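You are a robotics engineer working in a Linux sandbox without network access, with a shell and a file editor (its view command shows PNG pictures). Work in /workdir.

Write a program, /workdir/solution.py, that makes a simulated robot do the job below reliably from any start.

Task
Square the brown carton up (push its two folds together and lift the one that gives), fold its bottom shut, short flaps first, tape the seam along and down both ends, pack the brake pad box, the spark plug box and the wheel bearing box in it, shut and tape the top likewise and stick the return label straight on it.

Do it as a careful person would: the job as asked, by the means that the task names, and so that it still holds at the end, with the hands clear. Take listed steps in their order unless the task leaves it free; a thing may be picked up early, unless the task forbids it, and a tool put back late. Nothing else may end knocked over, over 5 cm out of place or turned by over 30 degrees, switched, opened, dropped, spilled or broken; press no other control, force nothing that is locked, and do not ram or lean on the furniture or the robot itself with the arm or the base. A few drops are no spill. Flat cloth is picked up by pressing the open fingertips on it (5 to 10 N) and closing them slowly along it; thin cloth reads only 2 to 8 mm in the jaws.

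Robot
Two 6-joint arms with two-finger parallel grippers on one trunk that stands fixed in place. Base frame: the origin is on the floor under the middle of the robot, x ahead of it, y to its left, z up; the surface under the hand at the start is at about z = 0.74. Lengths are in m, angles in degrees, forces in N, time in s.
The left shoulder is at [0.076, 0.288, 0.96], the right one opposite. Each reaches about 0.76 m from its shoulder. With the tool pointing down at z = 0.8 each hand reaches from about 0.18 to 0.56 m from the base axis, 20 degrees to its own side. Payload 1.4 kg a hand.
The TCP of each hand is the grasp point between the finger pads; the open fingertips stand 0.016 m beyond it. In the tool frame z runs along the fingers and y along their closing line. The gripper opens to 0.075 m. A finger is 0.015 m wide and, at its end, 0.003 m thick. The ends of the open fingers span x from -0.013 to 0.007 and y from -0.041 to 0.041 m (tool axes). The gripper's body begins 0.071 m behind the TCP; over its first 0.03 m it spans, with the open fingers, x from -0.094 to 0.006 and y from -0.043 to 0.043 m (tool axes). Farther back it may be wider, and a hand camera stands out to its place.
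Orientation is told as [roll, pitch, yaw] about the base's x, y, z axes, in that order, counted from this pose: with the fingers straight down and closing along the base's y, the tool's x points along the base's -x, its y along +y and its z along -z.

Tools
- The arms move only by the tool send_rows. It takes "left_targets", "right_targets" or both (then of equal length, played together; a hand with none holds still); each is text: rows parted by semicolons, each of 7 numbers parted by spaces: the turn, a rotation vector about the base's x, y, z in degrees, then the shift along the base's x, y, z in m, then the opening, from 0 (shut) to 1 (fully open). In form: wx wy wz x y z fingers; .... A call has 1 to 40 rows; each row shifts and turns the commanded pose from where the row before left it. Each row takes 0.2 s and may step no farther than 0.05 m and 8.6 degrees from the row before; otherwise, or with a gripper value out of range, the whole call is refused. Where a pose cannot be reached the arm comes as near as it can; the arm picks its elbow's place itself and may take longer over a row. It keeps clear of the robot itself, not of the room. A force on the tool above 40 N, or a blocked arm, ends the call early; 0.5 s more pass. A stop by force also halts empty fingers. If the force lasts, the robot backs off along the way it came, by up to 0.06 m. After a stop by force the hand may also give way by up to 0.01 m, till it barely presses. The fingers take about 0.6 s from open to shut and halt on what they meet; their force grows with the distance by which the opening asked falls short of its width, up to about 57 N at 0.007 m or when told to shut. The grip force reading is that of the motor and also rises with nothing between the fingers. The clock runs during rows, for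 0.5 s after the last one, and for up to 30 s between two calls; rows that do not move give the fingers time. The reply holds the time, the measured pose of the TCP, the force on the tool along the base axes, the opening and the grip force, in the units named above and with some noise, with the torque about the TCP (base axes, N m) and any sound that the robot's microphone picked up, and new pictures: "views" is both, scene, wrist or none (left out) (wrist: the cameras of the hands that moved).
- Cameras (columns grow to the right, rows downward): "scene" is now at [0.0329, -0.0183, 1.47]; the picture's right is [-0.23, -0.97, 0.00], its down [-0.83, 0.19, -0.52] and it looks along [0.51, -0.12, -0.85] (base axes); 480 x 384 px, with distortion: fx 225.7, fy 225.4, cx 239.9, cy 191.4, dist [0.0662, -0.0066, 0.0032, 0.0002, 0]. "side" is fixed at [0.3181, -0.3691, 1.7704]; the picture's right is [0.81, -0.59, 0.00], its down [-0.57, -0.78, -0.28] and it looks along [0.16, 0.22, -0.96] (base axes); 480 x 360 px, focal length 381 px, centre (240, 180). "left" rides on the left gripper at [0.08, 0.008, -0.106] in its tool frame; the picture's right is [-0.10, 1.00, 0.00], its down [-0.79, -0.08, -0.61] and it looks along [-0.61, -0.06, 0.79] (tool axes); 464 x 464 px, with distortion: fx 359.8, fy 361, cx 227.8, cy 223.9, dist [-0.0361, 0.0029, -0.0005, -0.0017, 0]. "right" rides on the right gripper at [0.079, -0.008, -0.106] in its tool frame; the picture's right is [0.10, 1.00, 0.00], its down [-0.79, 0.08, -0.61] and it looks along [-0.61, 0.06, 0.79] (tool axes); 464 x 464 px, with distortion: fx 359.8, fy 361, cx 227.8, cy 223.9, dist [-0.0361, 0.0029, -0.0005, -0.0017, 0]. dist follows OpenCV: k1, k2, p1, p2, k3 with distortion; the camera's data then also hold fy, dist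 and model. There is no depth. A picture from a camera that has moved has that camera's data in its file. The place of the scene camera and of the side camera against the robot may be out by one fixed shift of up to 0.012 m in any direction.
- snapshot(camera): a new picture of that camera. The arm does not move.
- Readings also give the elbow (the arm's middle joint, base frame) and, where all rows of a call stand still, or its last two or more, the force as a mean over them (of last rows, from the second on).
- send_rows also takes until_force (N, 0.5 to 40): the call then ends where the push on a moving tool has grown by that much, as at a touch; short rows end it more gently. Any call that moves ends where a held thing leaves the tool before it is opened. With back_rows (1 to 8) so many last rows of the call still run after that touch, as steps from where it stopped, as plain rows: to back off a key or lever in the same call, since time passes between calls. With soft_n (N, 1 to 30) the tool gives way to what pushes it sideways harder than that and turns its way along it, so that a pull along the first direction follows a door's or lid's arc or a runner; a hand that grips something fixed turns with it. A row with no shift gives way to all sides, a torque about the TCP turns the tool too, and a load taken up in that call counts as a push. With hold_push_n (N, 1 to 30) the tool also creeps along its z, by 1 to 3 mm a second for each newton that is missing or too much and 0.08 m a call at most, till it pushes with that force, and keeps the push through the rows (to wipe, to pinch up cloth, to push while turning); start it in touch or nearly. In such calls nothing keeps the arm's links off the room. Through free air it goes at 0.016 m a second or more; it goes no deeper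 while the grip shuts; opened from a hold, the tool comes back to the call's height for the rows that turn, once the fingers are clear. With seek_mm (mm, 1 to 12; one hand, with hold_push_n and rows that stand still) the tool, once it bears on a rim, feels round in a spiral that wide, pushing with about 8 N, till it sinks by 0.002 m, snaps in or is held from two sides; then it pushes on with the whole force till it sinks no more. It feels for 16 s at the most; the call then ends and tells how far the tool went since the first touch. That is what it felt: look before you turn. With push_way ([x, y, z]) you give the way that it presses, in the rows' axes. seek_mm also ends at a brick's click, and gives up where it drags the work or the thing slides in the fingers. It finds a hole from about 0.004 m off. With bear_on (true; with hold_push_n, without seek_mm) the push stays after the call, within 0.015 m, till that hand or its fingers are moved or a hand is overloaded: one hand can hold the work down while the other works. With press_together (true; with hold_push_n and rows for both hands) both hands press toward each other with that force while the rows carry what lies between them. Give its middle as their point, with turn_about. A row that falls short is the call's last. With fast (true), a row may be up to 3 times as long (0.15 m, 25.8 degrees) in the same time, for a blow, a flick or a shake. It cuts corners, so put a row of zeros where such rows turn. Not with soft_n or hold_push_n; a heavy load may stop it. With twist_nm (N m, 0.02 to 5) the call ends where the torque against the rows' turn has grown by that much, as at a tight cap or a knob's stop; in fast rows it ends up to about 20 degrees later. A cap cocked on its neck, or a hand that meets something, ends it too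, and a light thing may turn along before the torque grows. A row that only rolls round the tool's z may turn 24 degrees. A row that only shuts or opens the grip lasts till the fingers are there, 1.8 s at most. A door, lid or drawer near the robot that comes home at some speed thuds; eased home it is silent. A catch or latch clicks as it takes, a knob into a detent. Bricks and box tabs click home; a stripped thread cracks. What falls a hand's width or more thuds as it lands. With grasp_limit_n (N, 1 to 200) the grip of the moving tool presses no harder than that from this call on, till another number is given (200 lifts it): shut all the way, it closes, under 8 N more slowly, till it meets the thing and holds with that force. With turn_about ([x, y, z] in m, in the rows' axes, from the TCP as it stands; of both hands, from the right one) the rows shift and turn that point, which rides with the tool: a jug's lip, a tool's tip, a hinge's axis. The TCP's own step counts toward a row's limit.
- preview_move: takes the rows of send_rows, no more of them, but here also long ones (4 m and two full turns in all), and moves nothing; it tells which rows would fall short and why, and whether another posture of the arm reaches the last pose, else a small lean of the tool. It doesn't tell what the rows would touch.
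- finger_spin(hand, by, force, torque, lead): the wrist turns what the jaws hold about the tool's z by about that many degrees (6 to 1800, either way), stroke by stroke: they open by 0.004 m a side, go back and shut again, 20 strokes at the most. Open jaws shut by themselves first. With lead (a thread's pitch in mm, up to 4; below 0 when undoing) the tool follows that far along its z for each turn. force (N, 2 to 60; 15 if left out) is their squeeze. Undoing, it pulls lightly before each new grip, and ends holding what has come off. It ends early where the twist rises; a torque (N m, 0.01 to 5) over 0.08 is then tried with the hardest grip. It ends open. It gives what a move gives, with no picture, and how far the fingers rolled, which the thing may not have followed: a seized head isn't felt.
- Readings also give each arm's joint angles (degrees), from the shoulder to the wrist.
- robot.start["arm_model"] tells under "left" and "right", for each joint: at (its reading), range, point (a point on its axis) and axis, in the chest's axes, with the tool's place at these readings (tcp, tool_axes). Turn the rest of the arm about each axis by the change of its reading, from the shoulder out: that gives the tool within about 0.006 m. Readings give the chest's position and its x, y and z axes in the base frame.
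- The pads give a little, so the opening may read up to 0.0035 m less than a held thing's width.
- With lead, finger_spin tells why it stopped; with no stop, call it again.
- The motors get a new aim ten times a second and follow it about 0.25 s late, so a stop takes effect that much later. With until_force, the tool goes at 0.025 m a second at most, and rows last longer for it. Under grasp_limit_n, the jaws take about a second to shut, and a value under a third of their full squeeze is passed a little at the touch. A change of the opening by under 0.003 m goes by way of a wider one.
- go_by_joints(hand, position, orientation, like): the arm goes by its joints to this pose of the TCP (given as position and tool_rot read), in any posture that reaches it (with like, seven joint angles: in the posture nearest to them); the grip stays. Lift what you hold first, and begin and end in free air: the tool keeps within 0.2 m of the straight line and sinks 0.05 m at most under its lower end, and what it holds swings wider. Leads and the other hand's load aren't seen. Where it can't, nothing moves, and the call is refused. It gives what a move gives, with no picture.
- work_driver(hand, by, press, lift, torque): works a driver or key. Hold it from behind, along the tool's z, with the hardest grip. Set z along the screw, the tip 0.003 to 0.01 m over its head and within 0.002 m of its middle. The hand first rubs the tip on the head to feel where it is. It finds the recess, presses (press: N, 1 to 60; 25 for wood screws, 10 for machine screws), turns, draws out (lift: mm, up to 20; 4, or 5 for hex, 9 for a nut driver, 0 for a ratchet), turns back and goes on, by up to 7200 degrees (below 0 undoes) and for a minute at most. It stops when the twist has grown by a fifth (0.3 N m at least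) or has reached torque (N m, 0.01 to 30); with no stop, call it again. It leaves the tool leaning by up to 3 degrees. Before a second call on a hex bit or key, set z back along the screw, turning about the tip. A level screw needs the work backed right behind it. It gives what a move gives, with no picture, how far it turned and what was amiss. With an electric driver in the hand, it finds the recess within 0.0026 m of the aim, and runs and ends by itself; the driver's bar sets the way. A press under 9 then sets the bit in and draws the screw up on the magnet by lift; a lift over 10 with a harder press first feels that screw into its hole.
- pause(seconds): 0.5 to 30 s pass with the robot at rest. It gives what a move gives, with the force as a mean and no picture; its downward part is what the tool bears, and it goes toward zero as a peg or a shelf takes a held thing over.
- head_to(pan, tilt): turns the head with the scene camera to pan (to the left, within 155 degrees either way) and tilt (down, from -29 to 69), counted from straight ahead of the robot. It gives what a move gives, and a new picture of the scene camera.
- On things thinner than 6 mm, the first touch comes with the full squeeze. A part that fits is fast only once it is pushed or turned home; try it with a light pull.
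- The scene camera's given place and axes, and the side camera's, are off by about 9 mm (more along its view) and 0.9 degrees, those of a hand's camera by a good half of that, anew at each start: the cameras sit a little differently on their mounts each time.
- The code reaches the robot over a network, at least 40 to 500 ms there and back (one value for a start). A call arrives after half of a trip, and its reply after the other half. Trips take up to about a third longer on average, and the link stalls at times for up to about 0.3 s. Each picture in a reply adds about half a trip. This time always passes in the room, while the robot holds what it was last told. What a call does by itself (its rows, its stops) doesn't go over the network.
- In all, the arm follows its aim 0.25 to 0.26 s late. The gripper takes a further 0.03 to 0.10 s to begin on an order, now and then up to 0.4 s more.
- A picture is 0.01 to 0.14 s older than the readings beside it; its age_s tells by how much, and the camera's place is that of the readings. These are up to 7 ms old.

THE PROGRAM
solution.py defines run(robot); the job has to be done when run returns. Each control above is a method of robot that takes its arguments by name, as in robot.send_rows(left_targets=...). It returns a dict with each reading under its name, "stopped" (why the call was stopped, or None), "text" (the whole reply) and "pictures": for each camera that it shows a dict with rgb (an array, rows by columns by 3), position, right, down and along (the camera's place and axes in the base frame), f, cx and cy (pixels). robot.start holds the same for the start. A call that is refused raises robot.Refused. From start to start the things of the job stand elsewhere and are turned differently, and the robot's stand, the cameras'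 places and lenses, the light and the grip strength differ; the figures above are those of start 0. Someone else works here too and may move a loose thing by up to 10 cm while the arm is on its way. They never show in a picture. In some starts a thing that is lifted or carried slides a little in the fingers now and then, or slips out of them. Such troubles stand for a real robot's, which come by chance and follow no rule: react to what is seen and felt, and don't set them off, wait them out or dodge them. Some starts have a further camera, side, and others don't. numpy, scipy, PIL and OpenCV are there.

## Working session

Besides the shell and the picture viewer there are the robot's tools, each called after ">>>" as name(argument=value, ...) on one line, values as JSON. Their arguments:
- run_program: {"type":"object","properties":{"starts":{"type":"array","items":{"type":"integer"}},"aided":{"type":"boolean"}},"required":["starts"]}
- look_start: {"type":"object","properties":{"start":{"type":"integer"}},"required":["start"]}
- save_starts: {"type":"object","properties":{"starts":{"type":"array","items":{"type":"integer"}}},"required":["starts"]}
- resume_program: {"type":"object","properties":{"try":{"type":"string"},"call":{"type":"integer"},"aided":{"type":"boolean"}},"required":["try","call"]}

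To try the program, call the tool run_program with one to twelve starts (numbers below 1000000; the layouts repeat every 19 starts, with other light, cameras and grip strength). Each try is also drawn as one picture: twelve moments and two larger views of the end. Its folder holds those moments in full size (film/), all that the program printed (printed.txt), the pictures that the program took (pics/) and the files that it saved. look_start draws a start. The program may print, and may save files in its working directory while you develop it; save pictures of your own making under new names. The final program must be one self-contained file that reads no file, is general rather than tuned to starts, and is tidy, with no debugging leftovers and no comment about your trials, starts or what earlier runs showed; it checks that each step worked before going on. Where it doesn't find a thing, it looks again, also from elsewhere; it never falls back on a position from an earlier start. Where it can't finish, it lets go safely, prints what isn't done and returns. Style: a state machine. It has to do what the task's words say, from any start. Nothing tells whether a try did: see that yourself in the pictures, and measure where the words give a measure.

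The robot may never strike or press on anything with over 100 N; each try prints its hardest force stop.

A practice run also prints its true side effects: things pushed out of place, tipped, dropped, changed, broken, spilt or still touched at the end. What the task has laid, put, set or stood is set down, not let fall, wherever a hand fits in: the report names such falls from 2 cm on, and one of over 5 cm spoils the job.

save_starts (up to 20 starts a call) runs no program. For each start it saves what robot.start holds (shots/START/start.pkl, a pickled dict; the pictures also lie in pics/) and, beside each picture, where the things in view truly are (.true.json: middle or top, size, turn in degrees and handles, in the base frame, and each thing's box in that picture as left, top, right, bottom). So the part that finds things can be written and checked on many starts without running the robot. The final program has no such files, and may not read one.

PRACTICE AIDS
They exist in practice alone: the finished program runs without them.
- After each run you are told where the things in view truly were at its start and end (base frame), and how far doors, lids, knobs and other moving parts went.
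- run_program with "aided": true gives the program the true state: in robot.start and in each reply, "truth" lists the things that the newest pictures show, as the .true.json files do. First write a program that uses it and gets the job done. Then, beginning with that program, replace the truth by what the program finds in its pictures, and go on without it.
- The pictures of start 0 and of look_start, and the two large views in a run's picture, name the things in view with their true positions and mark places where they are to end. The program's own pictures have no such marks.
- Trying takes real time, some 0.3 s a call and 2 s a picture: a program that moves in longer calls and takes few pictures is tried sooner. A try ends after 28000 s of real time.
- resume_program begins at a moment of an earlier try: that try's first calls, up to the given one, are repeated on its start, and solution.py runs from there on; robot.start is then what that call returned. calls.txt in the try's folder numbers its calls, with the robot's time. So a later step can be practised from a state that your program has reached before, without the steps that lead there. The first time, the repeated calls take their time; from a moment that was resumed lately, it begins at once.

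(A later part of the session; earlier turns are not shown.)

```bash
cd /workdir && cat src/b_body.py
```

```text
class Trouble(Exception):
    """A step did not work."""


class NoWay(Trouble):
    """No collision-free way was found."""


TABLE = 0.74
DECK, MAST, HEAD = (Block(vec(*centre), np.eye(3), vec(*half)) for centre, half in (
    ((-0.04, 0, 0.7), (0.206, 0.42, 0.165)), ((-0.06, 0, 1.2), (0.045, 0.04, 0.35)), ((-0.01, 0, 1.43), (0.09, 0.09, 0.12))))
FIXTURES = [Block(vec(0.5, 0, TABLE - 0.2), np.eye(3), vec(1, 2, 0.2)), DECK, MAST, HEAD]


class Body:
    """The robot's calls, the commanded poses that persist between them, and moves that keep clear of things."""

    def __init__(self, robot):
        self.robot = robot
        self.reading = robot.start
        self.arms = {h: Arm(robot.start['arm_model'][h], np.array(robot.start['chest position'])) for h in HANDS}
        self.aim = {h: self.pose(h) for h in HANDS}
        self.opening = {h: 1.0 for h in HANDS}
        self.load = {h: np.zeros((0, 4)) for h in HANDS}
        self.weight = {h: 0.0 for h in HANDS}
        self.sounds = Counter()
        self.random = np.random.default_rng(0)

    def call(self, name, **arguments):
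        try:
            reply = getattr(self.robot, name)(**arguments)
        except self.robot.Refused as refusal:
            raise Trouble('a call was refused: %s' % refusal)
        self.reading = {**self.reading, **reply}
        self.sounds.update(re.findall(r'\w+', ' '.join(re.findall(r'heard:(.*)', reply['text']))))
        return reply

    def read_pose(self, h):
        return np.array(self.reading[h + '_position']), tool(*self.reading[h + '_tool_rot'])

    def pose(self, h):
        return self.arms[h].true(self.read_pose(h))

    def calibrate(self, h, errors):
        told = self.arms[h].told(self.aim[h])
        self.arms[h].calibrate(errors)
        self.aim[h] = self.arms[h].true(told)

    def force(self, h):
        return np.array(self.reading[h + '_ft_force'])

    def width(self, h):
        return self.reading[h + '_opening']

    def follow(self, paths, step=0.04, swing=8.0, rest=0, **options):
        """Send the hands through lists of poses, side by side. A third entry in a pose sets the opening."""
        paths = {h: [path] if isinstance(path, tuple) else list(path) for h, path in paths.items()}
        rows, aims = {h: [] for h in paths}, {h: [] for h in paths}
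        now, opening = {h: self.arms[h].told(self.aim[h]) for h in paths}, dict(self.opening)
        for i in range(max(map(len, paths.values()))):
            goals = {h: path[min(i, len(path) - 1)] for h, path in paths.items()}
            goals = {h: self.arms[h].told(self.arms[h].eased(*goal[:2])) + goal[2:] for h, goal in goals.items()}
            moves = {h: (turn_of(goals[h][1] @ now[h][1].T), goals[h][0] - now[h][0]) for h in paths}
            count = max(1, *(math.ceil(max(np.linalg.norm(w) / swing, np.linalg.norm(d) / step)) for w, d in moves.values()))
            for h, (w, d) in moves.items():
                opening[h] = goals[h][2] if len(goals[h]) > 2 else opening[h]
                rows[h] += [np.r_[w / count, d / count, opening[h]]] * count
                aims[h] += [(now[h][0] + d * k / count, turn(w * k / count) @ now[h][1]) for k in range(1, count + 1)]
                now[h] = goals[h][:2]
        for h in paths:
            rows[h] += [np.r_[np.zeros(6), opening[h]]] * rest
            aims[h] += aims[h][-1:] * rest
        total = len(next(iter(rows.values())))
        for first in range(0, total, 40):
            last = min(first + 40, total)
            text = {h + '_targets': ';'.join(' '.join('%.6f' % v for v in row) for row in rows[h][first:last]) for h in paths}
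            reply = self.call('send_rows', views='none', **text, **options)
            shortfalls = re.findall(r'short by ([\d.]+) m and ([\d.]+) degrees', reply['text'])
            cut_short = reply['stopped'] or any(float(far) > 0.005 or float(angle) > 5 for far, angle in shortfalls)
            for h in paths:
                self.aim[h] = self.pose(h) if cut_short else self.arms[h].true(aims[h][last - 1])
                self.opening[h] = rows[h][last - 1][6]
            if cut_short:
                raise Trouble('a move was cut short: %s' % (reply['stopped'] or 'out of reach'))

    def track(self, ways, limit=15.0, gain=0.8, loads=None, **options):
        """Follow poses one by one, adding to each command what the soft arms lagged behind the one before."""
        lag = {h: np.zeros(6) for h in ways[0]} if loads is None else loads
        for way in ways:
            goal = {h: self.arms[h].angles(*way[h][:2])[0] for h in way}
            self.follow({h: (*self.arms[h].chain(goal[h] + lag[h])[:2], *way[h][2:]) for h in way}, **options)
            for h in way:
                lag[h] = lag[h] + gain * (goal[h] - self.arms[h].angles(*self.pose(h))[0])
                lag[h] *= min(1.0, limit / max(np.linalg.norm(self.force(h)), 1.0))
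        return lag

    def lags(self, poses, distance):
        return any(np.linalg.norm(self.pose(h)[0] - pose[0]) > distance for h, pose in poses.items())

    def grip(self, h, opening, **options):
        self.follow({h: (*self.aim[h], opening)}, **options)

    def shift(self, moves, **options):
        self.follow({h: (self.aim[h][0] + d, self.aim[h][1]) for h, d in moves.items()}, **options)

    def hold(self, h, grasp, spheres, weight):
        """Note that a hand holds a thing: the tool's pose and covering spheres, both in the thing's axes."""
        origin, axes = invert(grasp)
        self.load[h], self.weight[h] = np.c_[origin + spheres[:, :3] @ axes.T, spheres[:, 3]], weight

    def forget_load(self, h):
        self.load[h], self.weight[h] = np.zeros((0, 4)), 0.0

    def upheld(self, h, pose, loads=()):
        """The command under which a hand rests at a pose while it bears what it holds and exerts these loads."""
        if not self.weight[h]:
            return pose
        p, R = pose[:2]
        return self.arms[h].pushing(p, R, [(p + R @ self.load[h][:, :3].mean(0), self.weight[h] * Z), *loads]) + tuple(pose[2:])

    def cover(self, h, opening=None):
        return np.vstack([hand_spheres(self.opening[h] if opening is None else opening), self.load[h]])

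    def gaps(self, h, q, blocks, opening=None, other=None):
        """For joint angles q, each sphere's gap to the blocks and to the other arm, and the spheres' centres."""
        centres, radii = self.arms[h].spheres(q, self.cover(h, opening))
        gap = np.min([distance_to(centres, block) for block in blocks + FIXTURES], axis=0)
        gap[..., -2:] = 1.0
        if other is not False:
            arm = self.arms[OTHER[h]]
            spots, sizes = arm.spheres(arm.angles(*(other or self.pose(OTHER[h])))[0], self.cover(OTHER[h]))
            large = sizes > 0.0135
            large[:2] = True
            square = (centres ** 2).sum(-1)[..., None] + (spots[large] ** 2).sum(-1) - 2 * centres @ spots[large].T
            gap = np.minimum(gap, (np.sqrt(np.maximum(square, 0)) - sizes[large]).min(-1) - 0.01)
        return gap - radii, centres

    def route(self, h, start, goal, blocks, margin=0.025):
        """Joint angles along a way from start to goal that keeps off the blocks."""
        arm = self.arms[h]
        ends = np.array([arm.angles(*start)[0], arm.angles(*goal)[0]])
        end_gaps, end_centres = self.gaps(h, ends, blocks)
        low, high = np.minimum(arm.limits[:, 0] + 0.1, ends.min(0)), np.maximum(arm.limits[:, 1] - 0.1, ends.max(0))
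        low[2], low[4], high[4] = min(0.4, ends[:, 2].min()), min(-1.3, ends[:, 4].min()), max(1.3, ends[:, 4].max())

        def ways(vias, count):
            knots = np.concatenate([np.tile(ends[0], (len(vias), 1, 1)), vias, np.tile(ends[1], (len(vias), 1, 1))], 1)
            k = np.arange(1, count + 1)[:, None] / count
            return np.concatenate([knots[:, i, None] * (1 - k) + knots[:, i + 1, None] * k for i in range(3)], 1)

        def rate(vias, count=9):
            q = ways(vias, count)
            gap, centres = self.gaps(h, q, blocks)
            near = [end_gaps[i] + 0.25 * np.linalg.norm(centres - end_centres[i], axis=-1) for i in (0, 1)]
            lack = np.maximum(np.minimum(margin, np.minimum(*near)) - gap, 0).max(-1)
            length = np.linalg.norm(np.diff(q, axis=1, prepend=np.tile(ends[0], (len(q), 1, 1))) * [1, 1, 1, .5, .5, .3], axis=-1)
            return length.sum(1) + 150 * lack.max(1) + 300 * lack.mean(1), lack.max(1)

        straight = ends[0] + vec(1 / 3, 2 / 3)[:, None] * (ends[1] - ends[0])
        best = straight
        if rate(best[None], 16)[1][0] > 0.003:
            lifts = [vec(0, -a, -b, 0, 0, 0) for a in (0.1, 0.3, 0.6) for b in (-0.3, 0, 0.25, 0.5)]
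            pool = np.array([base + lift for base in (straight, ends) for lift in lifts] + [straight])
            for spread in (0.4, 0.3, 0.2, 0.15, 0.1, 0.07, 0.05, 0.03):
                pool = np.clip(pool, low, high)
                elite = pool[np.argsort(rate(pool)[0])[:4]]
                best = elite[0]
                if spread < 0.15 and rate(best[None], 16)[1][0] < 0.003:
                    break
                noise = self.random.normal(0, spread, (36, 2, 6)) * (self.random.random((36, 2, 6)) < 0.5)
                pool = np.concatenate([elite, np.repeat(elite, 9, 0) + noise])
            if rate(best[None], 16)[1][0] > 0.7 * margin:
                raise NoWay('no free way for the %s hand' % h)
        return np.vstack([ends[0], ways(best[None], 30)[0]])

    def travel(self, h, goal, blocks, step=0.045, swing=8.0):
        """Take one hand to a pose through free air."""
        p, R = self.arms[h].chain(self.route(h, self.pose(h) if self.weight[h] else self.aim[h], goal[:2], blocks))[:2]
        cost = np.maximum(np.linalg.norm(np.diff(p, axis=0), axis=1) / step,
                          np.linalg.norm(turn_of(R[1:] @ R[:-1].transpose(0, 2, 1)), axis=1) / swing)
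        marks, spent = [], 0
        for i, c in enumerate(cost):
            if spent + c > 1:
                marks.append(i)
                spent = 0
            spent += c
        self.follow({h: [self.upheld(h, pose) for pose in [(p[i], R[i]) for i in marks] + [goal]]}, step=step * 1.08, swing=swing * 1.06)

    def climb(self, h, pose, blocks, height, opening):
        """Poses that lead up out of a narrow place, each with the most room that is to be had near the one below."""
        arm, way = self.arms[h], [pose]
        while way[-1][0][2] < height:
            change = np.zeros(6)
            for spread in (1, 0.6, 0.3, 0.15):
                trials = np.vstack([change, change + self.random.normal(0, spread, (100, 6)) * (1, 1, 0, 1, 1, 1)])
                p, R = way[-1][0] + 0.03 * Z + 0.008 * trials[:, :3], turn(4 * trials[:, 3:]) @ way[-1][1]
                gap = self.gaps(h, arm.angles(p, R)[0], blocks, opening, False)[0].min(-1)
                merit = np.minimum(gap, 0.025) + 0.003 * np.minimum(arm.room(p, R) - 6, 0) - 0.001 * (trials ** 2).sum(1)
                change = trials[np.argmax(merit)]
            way.append((p[np.argmax(merit)], R[np.argmax(merit)]))
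        return way

    def back_out(self, h, blocks):
        """Draw a hand that is near to things back along its fingers, and up into free air."""
        p, R = self.aim[h]
        spots = np.array([p, p + 0.015 * Z - 0.03 * R[:, 2], p + 0.03 * Z - 0.012 * R[:, 2]])
        gaps = self.gaps(h, self.arms[h].angles(spots, np.array([R] * 3))[0], blocks, None, False)[0].min(1)
        if gaps[0] < 0.015:
            start = spots[1 if gaps[1] > min(gaps[2], 0.005) - 0.005 else 2], R
            self.follow({h: self.climb(h, start, blocks, min(start[0][2] + 0.12, TABLE + 0.3), None)}, step=0.012, swing=4)

    def settle(self, h):
        """Make the robot's commanded pose the one that is noted here, for stops can part the two."""
        p, R = self.arms[h].told(self.aim[h])
        self.call('go_by_joints', hand=h, position=p.tolist(), orientation=Rotation.from_matrix(R @ DOWN).as_euler('xyz', degrees=True).tolist())

    def worth(self, h, p, R, scenes, opening=None, others=None, margin=0.015, touching=True):
        """How good each way (first axis) through poses (second axis) is: 1 for ample room, below 0 for none.

        scenes holds the blocks at each pose. Fingers that are touching need less room toward their tips.
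        """
        room = self.arms[h].room(p, R).min(-1)
        worth = np.minimum(room / 10, 1.0) - 5 * (room < 2)
        able = np.nonzero(room >= 2)[0]
        for k, blocks in enumerate(scenes if len(able) else []):
            q = self.arms[h].angles(p[able, k], R[able, k])[0]
            gap = self.gaps(h, q, blocks, opening, others[k] if others else False)[0]
            need = np.full(gap.shape[-1], margin)
            if touching:
                gap[:, :4] = 1.0
                need[4:26] = np.minimum(margin, 0.15 * (TIP - hand_spheres(0)[4:26, 2]))
            worth[able] = np.minimum(worth[able], (gap / need).min(-1))
        return worth

    def bearing(self, h, tip, R, force):
        """The command under which the fingertips rest at tip and exert that force."""
        return self.arms[h].pushing(behind(tip, R), R, [(tip, force)])

    def tip(self, h):
        p, R = self.pose(h)
        return p + TIP * R[:, 2]

    def bring(self, goals, blocks):
        """Take the hands to their poses one after the other, setting the opening first."""
        for order in (list(goals), list(goals)[::-1]):
            try:
                for h in order:
                    if len(goals[h]) > 2 and abs(goals[h][2] - self.opening[h]) > 0.01:
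                        self.opening[h] = goals[h][2]
                    if np.linalg.norm(goals[h][0] - self.aim[h][0]) + np.abs(goals[h][1] - self.aim[h][1]).sum() > 1e-3:
                        self.travel(h, goals[h], blocks)
                return
            except NoWay as trouble:
                failure = trouble
        raise failure


def side_by_side(ways):
    """A list of poses for each hand, from a list of moments that each hold a pose for each hand."""
    return {h: [way[h] for way in ways] for h in ways[0]}


def leaning(toward, tilt, spin=0):
    return leanings([tilt], [toward], [spin])[0]


def leanings(tilts, headings, spins):
    """Tool axes for each tilt from straight down, toward each heading, with each spin about the fingers."""
    grid = np.array(np.meshgrid(headings, tilts, spins, indexing='ij')).reshape(3, -1).T
    return Rotation.from_euler('ZYZ', grid * [1, -1, 1], degrees=True).as_matrix() @ DOWN
```

```bash
cd /workdir && sed -n 1,440p src/e_job.py
```

```text
# ---------------------------------------------------------------- the job

PARKED = {h: (vec(0.17, 0.55 * SIDE[h], 1.02), tool(0, -15, 60 * SIDE[h])) for h in HANDS}
WORK_PLACES = {'short flaps': (-0.13, 84), 'long flaps': (-0.18, 64), 'turning': (-0.15, 90), 'packing': (-0.09, 92)}
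TAPING_PLACES = np.array([(0.34, -0.21, 120), (0.37, -0.205, 124), (0.4, -0.185, 130), (0.43, -0.17, 132), (0.46, -0.15, 134)])
LABEL_LANE = -0.042
FLEX, PINNING, BOX_WEIGHT = 0.00033, 22.0, 2.0
BOX_LEANS = 12, 20, 28, 35
MOST_VISITS, MOST_FAILURES = 40, 6
BERTHS = {'spark': (-0.04, 0, -22), 'brake': (0.026, 0, 14), 'bearing': (0.015, 0.034, 8)}


class Job:
    """The state machine. Each state is a method that returns the name of the next one."""

    def __init__(self, body, eyes):
        self.body, self.eyes = body, eyes
        self.things, self.gun, self.gun_home, self.work_x, self.places = {}, None, None, None, {}
        self.blank, self.carton, self.face = None, None, 'bottom'
        self.grasp, self.gun_place, self.held, self.flip, self.lag = None, None, None, 1, np.zeros(6)
        self.failures, self.visits, self.interrupted = Counter(), Counter(), None

    # ------------------------------------------------------------ helpers

    def obstacles(self, without=()):
        """Blocks for all but the carton."""
        blocks = [block for name, block in self.things.items() if name not in without]
        return blocks + (gun_blocks(self.gun) if self.gun and 'gun' not in without else [])

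    def everything(self):
        own = self.carton.blocks(hollow=True) if self.carton else [blank_block(self.blank)] if self.blank else []
        return self.obstacles() + own

    def room_at(self, spots, spheres):
        """For each spot, the least gap between the things on the table and these spheres when shifted there."""
        return np.min([distance_to(spots[:, None] + spheres[:, :3], block) - spheres[:, 3] for block in self.obstacles()], axis=(0, 2))

    def park(self):
        self.body.bring(PARKED, self.everything())

    def see_all(self, view):
        eyes = self.eyes
        eyes.find_table(view)
        self.things = {'stand': eyes.stand(view), 'feeder': eyes.feeder(view), **{name: eyes.box(view, name) for name in BOXES}}
        self.gun, self.blank = eyes.gun(view), eyes.flat_blank(view)

    def overview(self):
        """A picture of the table without the arms, after which the loose things are known in their present places."""
        self.park()
        view = self.eyes.look()
        for name, block in self.things.items():
            if name != 'stand' and self.eyes.has_left(view, [block._replace(half=0.9 * block.half)]):
                self.things[name] = self.eyes.feeder(view) if name == 'feeder' else self.eyes.box(view, name)
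        if self.gun and self.eyes.has_left(view, disc(*self.gun, 0.045, 0.02, 8) + [gun_handle(self.gun)]):
            self.gun = self.eyes.gun(view)
        view.screens += self.obstacles()
        return view

    def see_blank(self):
        self.blank = self.eyes.blank(self.overview(), self.blank)
        return self.blank

    def see_carton(self):
        carton, share = self.eyes.carton(self.overview(), self.carton)
        if share < 0.7:
            raise Unseen('the carton is not seen as it should be')
        self.carton = carton
        return carton

    def approach(self, poses):
        """Bring the hands up to the carton, and make sure that it has stayed in its place meanwhile."""
        self.body.bring(poses, self.everything())
        if self.eyes.has_left(self.eyes.look(), [self.carton.trunk()] if self.carton else blank_plates(self.blank)):
            raise Trouble('the carton has been moved')

    def look_at(self, h, target, way, distance):
        """A view of a point by a hand's camera, as nearly along a way as the arm allows."""
        p, R, sight = self.eyes.aims(h, target[None], distance, self.everything())
        for k in np.argsort(-sight @ unit(way))[:4]:
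            with suppress(NoWay):
                self.body.bring({h: (p[k], R[k], 1.0)}, self.everything())
                return self.eyes.look(h)
        raise NoWay('the %s camera cannot be brought there' % h)

    def place(self, where):
        """The carton as near to a working place as the things on the table let it be."""
        x, y, toward = self.places[where]
        spots = np.array([vec(x + dx, y + dy, TABLE + 0.01) for dx in np.arange(-0.02, 0.04, 0.01) for dy in np.arange(-0.15, 0.04, 0.01)])
        half = vec(LENGTH / 2 + 0.01, WIDTH / 2 + (0.03 if toward < 100 else 0), 0)
        room = self.room_at(spots, np.c_[outline(Block(0 * Z, yawed(toward), half)), np.zeros(80)])
        spot = spots[np.argmax(np.minimum(room, 0.025) - 0.1 * np.linalg.norm(spots[:, :2] - (x, y), axis=1))]
        return self.carton.settled(*spot[:2], yawed(toward))

    def is_at(self, where, reach, degrees):
        goal = self.place(where)
        return (np.linalg.norm((goal.centre - self.carton.centre)[:2]) < reach
                and abs(wrap(heading(self.carton.axes[:, 0]) - self.places[where][2])) < degrees)

    def best_axes(self, h, options, tips, blocks, opening=0):
        """The first of these tool axes that leaves about the most room with the fingertips at each of the tips."""
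        R = np.repeat(options[:, None], len(tips), 1)
        worth = self.body.worth(h, behind(np.array(tips), R), R, [blocks] * len(tips), opening)
        return options[np.argmax(worth > worth.max() - 0.1)]

    def clasp(self, h, way, spot, openings):
        """The best way for a hand to bear on its end wall all along a way: its worth, tool axes in the carton's, and opening.

        Two fingertips across the wall keep the carton from turning and shearing; shut fingers reach farther round.
        """
        gaps, way = [0.008] * len(way) + [0.035] * 2, [*way, way[0], way[-1]]
        tips, found = np.array([pose.at(*spot + SIDE[h] * (LENGTH / 2 + gap) * X) for pose, gap in zip(way, gaps)]), []
        for opening in openings:
            options, liking = [], []
            for slant in np.radians((25, 33, 41, 50) if opening else (36, 45, 55, 62, 68)):
                for around in np.radians(np.arange(0, 360, 10)):
                    lean = vec(0, math.cos(around), math.sin(around))
                    z = -SIDE[h] * X * math.cos(slant) - lean * math.sin(slant)
                    for flat in (np.cross(X, lean), np.cross(lean, X)):
                        options.append(np.column_stack([np.cross(flat, z), flat, z] if opening else [flat, np.cross(z, flat), z]))
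                        liking.append(0.3 + 0.3 * abs(lean[2]) if opening else 0)
            R = np.array([[pose.axes @ option for pose in way] for option in options])
            worth = self.body.worth(h, behind(tips, R), R, [self.obstacles() + pose.blocks() for pose in way], opening, margin=0.01)
            worth = np.minimum(worth, 0.8) + liking
            found.append((worth.max(), options[np.argmax(worth)], opening))
        return max(found, key=lambda option: option[0])

    def carry(self, goal, squeeze=9.0):
        """Clasp the carton by its end walls and set it down at goal.

        To tip it, the hands clasp it near the side that has to come up, so that its weight swings it round.
        """
        body, start, plans = self.body, self.carton, []
        tipping = abs(goal.axes[2] @ start.axes[2]) < 0.5
        spot = 0.058 * goal.axes[2] + 0.012 * Z if tipping else 0 * Z
        for short in (0, 12, 24) if tipping else (0,):
            way = start.way_to(goal.moved(goal.centre, goal.axes @ turn(-short * X)), 6, 0.002)
            found = {h: self.clasp(h, way, spot, (0,) if tipping else (0.65, 0)) for h in HANDS}
            plans.append((min(option[0] for option in found.values()) - short / 60, way, found))
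            if plans[-1][0] > 0.7:
                break
        worth, way, found = max(plans, key=lambda plan: plan[0])
        print('   clasp', round(worth, 2), [(found[h][1][:, 2].round(2), found[h][2]) for h in HANDS], turn_of(way[-1].axes @ goal.axes.T).round())  # DEV
        if worth < -0.5:
            raise NoWay('the hands have no room to clasp the carton')

        def holding(pose, force=0.0, gap=0.0, weight=0.0, axes=None):
            return {h: (*body.bearing(h, pose.at(*spot + SIDE[h] * (LENGTH / 2 + 0.005 + gap) * X), (pose.axes if axes is None else axes) @ found[h][1],
                                      weight * Z - SIDE[h] * force * pose.axes[:, 0]), found[h][2]) for h in HANDS}

        self.approach(holding(start, gap=0.03))
        body.track([holding(start, gap=0.02), holding(start, gap=0.012)], step=0.015)
        body.follow(holding(start, squeeze), step=0.012, swing=3, rest=1)
        self.carton, down, last = goal, goal.moved(goal.centre - 0.005 * Z, goal.axes), way[-1].axes
        body.follow(side_by_side([holding(pose, squeeze, weight=1.0) for pose in way[1:-1]]), step=0.02, swing=5)
        body.follow(holding(down, squeeze, axes=last), step=0.008, swing=3)
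        body.follow(side_by_side([holding(down, axes=last), holding(down, gap=0.03, axes=last)]), step=0.012, swing=3)

    def carry_by_flap(self, goal):
        """Take the empty carton to goal by a long flap, for a clasp would crush it while both ends are open.

        In a tipping, its low edge trails on the table and the flap bends, so that the hand need not turn as far.
        """
        body, tipping = self.body, self.carton.axes[2, 2] < 0.5
        edge, back = vec(*goal.at(0, WIDTH / 2, 0)[:2], TABLE), turn(-11 * tipping * goal.axes[:, 0])
        way = self.carton.way_to(goal.moved(edge + back @ (goal.centre - edge), back @ goal.axes), 6, 0.003)[1:-1]

        def pinching(pose, grip, share, depth=0.035, bent=True):
            h, i, slant, station, bend = grip
            radial, normal = pose.flap_axes(i, (bend + 7) * share - bend if tipping else 0)
            z = -SIDE[h] * pose.axes[:, 0] * math.sin(math.radians(slant)) - radial * math.cos(math.radians(slant))
            y = normal * SIDE[h] * (1 if i == 3 else -1)
            R = np.column_stack([np.cross(y, z), y, z])
            reach = (FLAP - depth) * (radial if bent else pose.axes[:, 2])
            return behind(pose.hinge(i)[0] + SIDE[h] * station * pose.axes[:, 0] + reach, R), R

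        plans = []
        for h in HANDS:
            grips = [(h, i, slant, station, bend) for bend in ((18, 28) if tipping else (0,)) for station in (0.02, 0.05)
                     for i in ((3,) if tipping else (2, 3)) for slant in (30, 40, 20, 50, 0)]
            paths = [[pinching(pose, grip, k / 5) for k, pose in enumerate(way)] for grip in grips]
            p, R = (np.array([[pose[k] for pose in path] for path in paths]) for k in (0, 1))
            worth = body.worth(h, p, R, [self.obstacles() + pose.blocks(without=(2, 3)) for pose in way], 0.5, margin=0.01)
            best = np.argmax(worth > worth.max() - 0.15)
            plans.append((worth[best] - grips[best][4] / 100, grips[best], paths[best]))
        worth, grip, path = max(plans, key=lambda plan: plan[0])
        print('   pinch', grip, round(worth, 2))  # DEV
        if worth < -0.3:
            raise NoWay('the hands have no room at the long flaps')
        h = grip[0]
        self.approach({h: (*pinching(way[0], grip, 0, -0.025, False), 0.9)})
        body.track([{h: pinching(way[0], grip, 0, depth, False)} for depth in (-0.01, 0.015, 0.035)], step=0.02)
        body.grip(h, 0, grasp_limit_n=30)
        if body.width(h) < 0.0008:
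            raise Trouble('the hand missed the flap')
        self.carton = goal
        body.follow({h: path[1:]}, step=0.02, swing=5)
        body.track([{h: (path[-1][0] - 0.006 * Z, path[-1][1])}] * 2, step=0.008)
        body.grip(h, 0.9, grasp_limit_n=200)
        R = path[-1][1]
        body.follow({h: [(behind(goal.hinge(grip[1])[0] + (FLAP - depth) * Z + SIDE[h] * grip[3] * goal.axes[:, 0], R), R) for depth in (0.025, -0.03)]}, step=0.012)

    def shift_carton(self, where, state):
        if self.face == 'bottom' and max(self.carton.flaps[:2]) < 80:
            self.carry_by_flap(self.place(where))
        else:
            self.carry(self.place(where))
        self.see_carton()
        return state

    # ------------------------------------------------------------ states: squaring

    def survey(self):
        """Look at the table, then show the flat carton to the hands' cameras so that the arms and all cameras agree."""
        body, eyes = self.body, self.eyes
        self.park()
        for h in HANDS:
            body.settle(h)
        self.see_all(eyes.look())
        views = []
        for h in HANDS:
            for pose in eyes.calibration_poses(h, self.blank, self.everything()):
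                body.bring({h: pose}, self.everything())
                views.append(eyes.look(h, self.obstacles()))
            self.park()
        scene = eyes.look()
        if np.linalg.norm(eyes.flat_blank(scene).fold - self.blank.fold) > 0.006:
            raise Trouble('the flat carton was moved')
        eyes.calibrate(views, scene, self.blank)
        self.see_all(eyes.look())
        self.plan_places()
        return 'clear'

    def plan_places(self):
        """Choose where the carton is worked on: on the table, and with room for the tape gun before the leaflet's stand."""
        table, stand = self.eyes.table[:, 0], self.things['stand']
        edge = float(table[np.abs(table[:, 1]) < 0.7, 0].min())
        self.work_x = float(np.clip(edge + 0.12, 0.39, 0.43))
        while self.work_x > edge + 0.1 and distance_to(vec(self.work_x + 0.13, -0.25, 0.76), stand) < 0.04:
            self.work_x -= 0.01
        self.places = {name: (self.work_x, *place) for name, place in WORK_PLACES.items()}
        for x in np.arange(np.clip(edge + 0.135, 0.405, 0.45), 0.335, -0.005):
            place = self.places['taping'] = [float(np.interp(x, TAPING_PLACES[:, 0], column)) for column in TAPING_PLACES.T]
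            hub, axes = self.gun_at(-0.17, -0.05, -20, Carton(vec(*place[:2], TABLE + HEIGHT / 2), yawed(place[2])))
            if (distance_to(hub + GUN_SPHERES[:, :3] @ axes.T, stand) - GUN_SPHERES[:, 3]).min() > 0.03:
                break

    def work_area(self):
        return Block(vec(self.work_x, -0.3, TABLE), np.eye(3), vec(0.14, 0.345, 0.1))

    def clear(self):
        """Set the boxes that lie in the way of the work farther to the left."""
        names = [name for name in BOXES if distance_to(outline(self.things[name]), self.work_area()).min() < 0]
        if not names:
            return 'straighten'
        _, name, lean = max((min(self.reach_for(name, lean)[0], 0.7) - abs(lean - 20) / 500, name, lean) for name in names for lean in BOX_LEANS)
        self.set_aside(name, *self.pick_box(name, lean))
        self.overview()
        return 'clear'

    def straighten(self):
        """Drag the flat carton under two fingertips until its folds lie left and right, with room for the hands."""
        body, blank = self.body, self.blank
        middle, error = blank_block(blank).centre, wrap(90 - heading(blank.axes[:, 0]))
        spots = np.array([vec(self.work_x + x, y, middle[2]) for x in np.arange(-0.03, 0.07, 0.01) for y in np.arange(-0.38, -0.13, 0.01)])

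        def room(spots, swing, hands=()):
            axes, cover = yawed(swing) @ blank.axes, hand_spheres(0)
            spheres = [np.c_[outline(Block(0 * Z, axes, blank_block(blank).half)), np.zeros(80)]]
            for h in hands:
                R = axes @ yawed(-90) @ tool(-21 if h == 'left' else 8, -10, 0)
                spheres.append(np.c_[behind(0.225 * SIDE[h] * axes[:, 0], R) + cover[:, :3] @ R.T, cover[:, 3]])
            return self.room_at(spots, np.vstack(spheres))

        def rating(spots, swing):
            return np.minimum(room(spots, swing, HANDS), 0.02) - 0.12 * np.abs(spots - (self.work_x + 0.02, -0.2, middle[2])) @ (1, 0.4, 0)

        ratings, present, plans = rating(spots, error), min(room(middle[None], 0)[0], 0.012), []
        if blank.angle > 12 or abs(error) < 8 and rating(middle[None], 0)[0] > ratings.max() - 0.009 - 0.002 * self.visits['straighten']:
            return 'square'
        for swing in np.clip(error, -32, 32) * vec(1, 0.5, 0):
            way = np.min([room(middle + k * (spots - middle), k * swing) - min(present + 0.02 * k, 0.012) for k in (0.1, 0.25, 0.5, 0.75, 1)], axis=0)
            merits = ratings + 4 * np.minimum(way, 0) + 0.002 * abs(swing)
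            plans.append((merits.max(), swing, spots[np.argmax(merits)]))
        _, swing, goal = max(plans, key=lambda plan: plan[0])
        print('   drag', middle[:2].round(3), round(error), '->', goal[:2].round(3), round(swing), round(_, 3))  # DEV

        def tip(h, k):
            return vec(*(middle + k * (goal - middle))[:2], TABLE + 0.01) + yawed(swing * (k - 0.5)) @ (0.1 * SIDE[h] * Y)

        axes = {h: self.best_axes(h, leanings((25, 35, 48), 10 - SIDE[h] * vec(50, 25, 75), (0, 45, -45, 90, -90)),
                                  [tip(h, k) for k in (0, 0.5, 1)], self.obstacles()) for h in HANDS}

        def pressing(k, force, height=0.0):
            return {h: (*body.bearing(h, tip(h, k) + height * Z, axes[h], -force * Z), 0) for h in HANDS}

        self.approach(pressing(0, 0, 0.04))
        body.follow(pressing(0, 7), step=0.012)
        body.follow(side_by_side([pressing(k, 7) for k in (0.25, 0.5, 0.75, 1)]), step=0.015)
        body.follow(pressing(1, 0, 0.05), step=0.02)
        self.blank = Blank(goal + yawed(swing) @ (blank.fold - middle), yawed(swing) @ blank.axes, blank.angle)
        self.see_blank()
        return 'straighten'

    def square(self):
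        """Push the folds together, lift the right one, and bend the walls past square so that they spring back to it."""
        body, blank = self.body, self.blank
        frame, fold, first = blank.axes @ yawed(-90), blank.fold, blank.angle if blank.angle > 12 else 0
        squeeze = min(24 + 2 * self.failures['square'], 29)

        def holding(angle, push, gap=0.0, height=0.0, down=0.0, slid=0.0):
            a, radius = math.radians(angle), np.interp(angle, [0, 25, 60, 100], [0.171, 0.168, 0.158, 0.148])
            origin, floating, gap = fold - slid * blank.axes[:, 0], height > 0 or slid > 0, gap - FLEX * push
            chord = vec(0, LENGTH + WIDTH * math.cos(a), -WIDTH * math.sin(a))
            right = origin + frame @ vec(0, -LENGTH - radius * math.cos(a) - gap, radius * math.sin(a) + height - 0.004)
            left = origin + frame @ vec(0, 0.004 + gap, height + (0.012 if slid else -0.002))
            force = push * unit(chord) * (1, 1, angle > 24) - down * Z
            roll = np.interp(angle, [65, 95, 120], [21, 42, 60]), np.interp(angle, [12, 30, 80], [6, 14, 28])
            return {'left': (*body.bearing('left', left, frame @ tool(-roll[0], -10, 0), frame @ vec(0, -0.95 * force[1], -(4 + down) * (not floating))), 0),
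                    'right': (*body.bearing('right', right, frame @ tool(roll[1], -10, 0), frame @ force), 0)}

        def span():
            return np.linalg.norm(body.tip('left') - body.tip('right')) + FLEX * (body.force('left') - body.force('right')) @ blank.axes[:, 0]

        self.approach(holding(first, 0, 0.018, 0.05))
        body.follow(holding(first, 0, 0.018, down=2), step=0.01)
        fold = fold + blank.axes[:, 0] * ((body.tip('left') - fold) @ blank.axes[:, 0] - 0.004)
        body.follow({'right': [holding(first, push, down=1)['right'] for push in (0, 5)]}, step=0.008, swing=3)
        if not first:
            body.follow(holding(0, 11, down=2), step=0.008, swing=3)
            if span() < LENGTH + WIDTH - 0.02:
                raise Trouble('a fingertip slid over its fold')
            body.follow(holding(0, squeeze, down=1), step=0.008, swing=3, rest=1)
            flat = span()
            lifting = ((6, squeeze), (12, squeeze), (18, squeeze - 3), (24, 17), (30, 14))
            body.follow(side_by_side([holding(*way) for way in lifting]), step=0.006, swing=3, rest=1)
            if span() > flat - 0.005:
                body.follow(side_by_side([holding(*way) for way in ((18, 12), (8, 9), (3, 3), (2, 0, 0.015))]), step=0.012, swing=3)
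                raise Trouble('the fold does not give')
        pushes = {18: 18, 24: 16, 30: 14, 37: 11, 45: 9, 55: 7, 68: 5}
        body.follow(side_by_side([holding(angle, push) for angle, push in pushes.items() if angle > min(first or 30, 60)]), step=0.007, swing=3)
        way = [holding(68, 4.5, slid=slid) for slid in (0.001, 0.06, 0.12)]
        way += [holding(angle, 3, slid=0.12) for angle in (80, 90, 100, 110, 120)]
        body.follow(side_by_side(way), step=0.008, swing=3)
        fold, hinge = (fold - (0.12 + k) * blank.axes[:, 0] for k in (0, LENGTH))
        body.shift({'left': 0.13 * blank.axes[:, 0] + 0.07 * Z}, step=0.015)

        def bending(angle, force):
            a = math.radians(angle)
            tip = hinge + frame @ vec(0, 0.025, 0) + frame @ vec(0, -math.cos(a), math.sin(a)) * 0.14
            return body.bearing('right', tip, frame @ tool(25, -10, 0), frame @ vec(0, 0.3, -1) * force)

        body.follow({'right': [bending(125, 1), bending(135, 4), bending(140, 8)]}, step=0.008, swing=3, rest=8)
        body.follow({'right': [bending(angle, 0) for angle in (130, 115, 100, 85, 70)]}, step=0.012, swing=3)
        self.blank = Blank(fold + 0.03 * blank.axes[:, 0], blank.axes, 86)
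        return 'stand_up' if abs(self.see_blank().angle - 90) < 14 else 'straighten'

    def stand_up(self):
        blank = self.blank
        middle = blank_block(blank).centre
        self.carton = Carton(middle, blank.axes @ turn(-90 * X)).settled(*middle[:2], blank.axes @ turn(-90 * X))
        self.carry_by_flap(self.place('short flaps'))
        self.see_carton()
        return 'fold_short'

    # ------------------------------------------------------------ states: shutting

    def fold_short(self):
        """Fold the short flaps in, and on past level where there is room, so that they stay down."""
        if not self.is_at('short flaps', 0.03, 8):
            return self.shift_carton('short flaps', 'fold_short')
        body, carton = self.body, self.carton
        first, last = carton.flaps[:2], (175, 175 if self.face == 'bottom' else 108)

        def folding(angle, force=0.0, gap=0.0, back=False):
            poses = {}
            for i, h in enumerate(HANDS):
                a = np.clip(angle, 0.59 * (last[i] - 12) - 5 if back else first[i], last[i])
                R = turn(-carton.axes[:, 0] * np.interp(a, [20, 70, 120, 170], [10, 3, 3, 10]))
                R = R @ carton.end_on(i, np.interp(a, [60, 110, 160, 175], [45, 35, 14, 4]))
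                normal = carton.flap_axes(i, a)[1]
                tip = carton.touching(i, a, R, np.interp(a, [60, 140], [0.058, 0.05]), -0.008) + gap * normal
                poses[h] = (*body.bearing(h, tip, R, -force * normal), 0.6)
            return poses

        self.approach(folding(0, gap=0.025))
        body.track([folding(0, gap=0.012), folding(0, gap=0.004)], step=0.012)
        for angles in ((10, 21, 32), range(43, 100, 11), range(109, 181, 11)):
            body.follow(side_by_side([folding(a, np.interp(a, [0, 30, 150], [2, 4.5, 6])) for a in angles]), step=0.012, swing=4, rest=1)
            if body.lags(folding(angles[-1]), 0.022):
                body.follow(folding(0, gap=0.025), step=0.015)
                raise Trouble('a short flap does not go in')
        body.follow(side_by_side([folding(a, back=True) for a in (165, 145, 120, 95, 70, 50)] + [folding(50, gap=0.03, back=True)]), step=0.015)
        carton.flaps[:2] = [0.59 * (a - 12) for a in last]
        flaps = self.see_carton().flaps
        return 'fold_long' if flaps[0] > 75 and flaps[1] > 42 else 'fold_short'

    def fold_long(self):
        """The left hand folds the near flap while the right backs the carton and keeps its short flap down; then they swap."""
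        if not self.is_at('long flaps', 0.03, 8):
            return self.shift_carton('long flaps', 'fold_long')
        body, carton = self.body, self.carton
        toward, along, across = heading(carton.axes[:, 0]), *carton.axes.T[:2]
        job = {'left': (2, leaning(toward - 110, 40)), 'right': (3, leaning(toward + 10, 48, -20))}

        def on_flap(h, angle, force=0 * Z, gap=0.0):
            i, R = job[h]
            return (*body.bearing(h, carton.touching(i, angle, R, 0.066, -0.02) + gap * carton.flap_axes(i, angle)[1], R, force), 0)

        def straddling(height, force=0 * Z, gap=0.0, back=0.0):
            tip = carton.at(-0.085 - back, 0.03 - (WIDTH + CARD) / 2 - gap, HEIGHT / 2 - 0.004 + height)
            return (*body.bearing('right', tip, carton.end_on(1, 57), force), 0.8)

        def fold(h, brace, skew):
            angles, force, goal = np.arange(-20, 111, 2.0), 7.0, 0
            arc = np.array([on_flap(h, a)[0] for a in angles])
            for _ in range(14):
                reached = angles[np.argmin(np.linalg.norm(arc - body.pose(h)[0], axis=1))]
                if reached > 84:
                    return
                force = np.clip(force + 0.12 * (goal - reached), 2, 14)
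                goal = min(92, max(goal, reached + 18))
                radial, normal = carton.flap_axes(job[h][0], goal - 8)
                push = -force * normal - 2 * radial
                push += skew * (push @ across) * along
                body.follow({h: on_flap(h, goal, push), OTHER[h]: brace(-push * (1, 1, 0))}, step=0.015)
            raise Trouble('a long flap does not go down')

        self.approach({'right': straddling(0.04, gap=0.026, back=0.07), 'left': on_flap('left', carton.flaps[2], gap=0.025)})
        body.track([{'right': straddling(0.04, gap=0.026, back=back)} for back in (0.055, 0.03)], step=0.015)
        body.follow({'right': [straddling(0.025, -2 * Z, 0.02, 0.005), straddling(0, -5 * Z, 0.012), straddling(0, -5 * Z)],
                     'left': on_flap('left', carton.flaps[2])}, step=0.012)
        fold('left', lambda force: straddling(0, force - 5 * Z), 0.4)
        body.follow({'left': on_flap('left', 90, -10 * Z), 'right': straddling(0, gap=0.02)}, step=0.015)
        body.follow({'right': straddling(0.04, gap=0.026, back=0.075)}, step=0.02)
        carton.flaps[:3] = 92, 92, 90
        body.bring({'right': on_flap('right', carton.flaps[3], gap=0.025)}, self.everything())
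        body.follow({'right': on_flap('right', carton.flaps[3])}, step=0.012)
        fold('right', lambda force: on_flap('left', 90, 0.5 * force - 9 * Z), 0)
```

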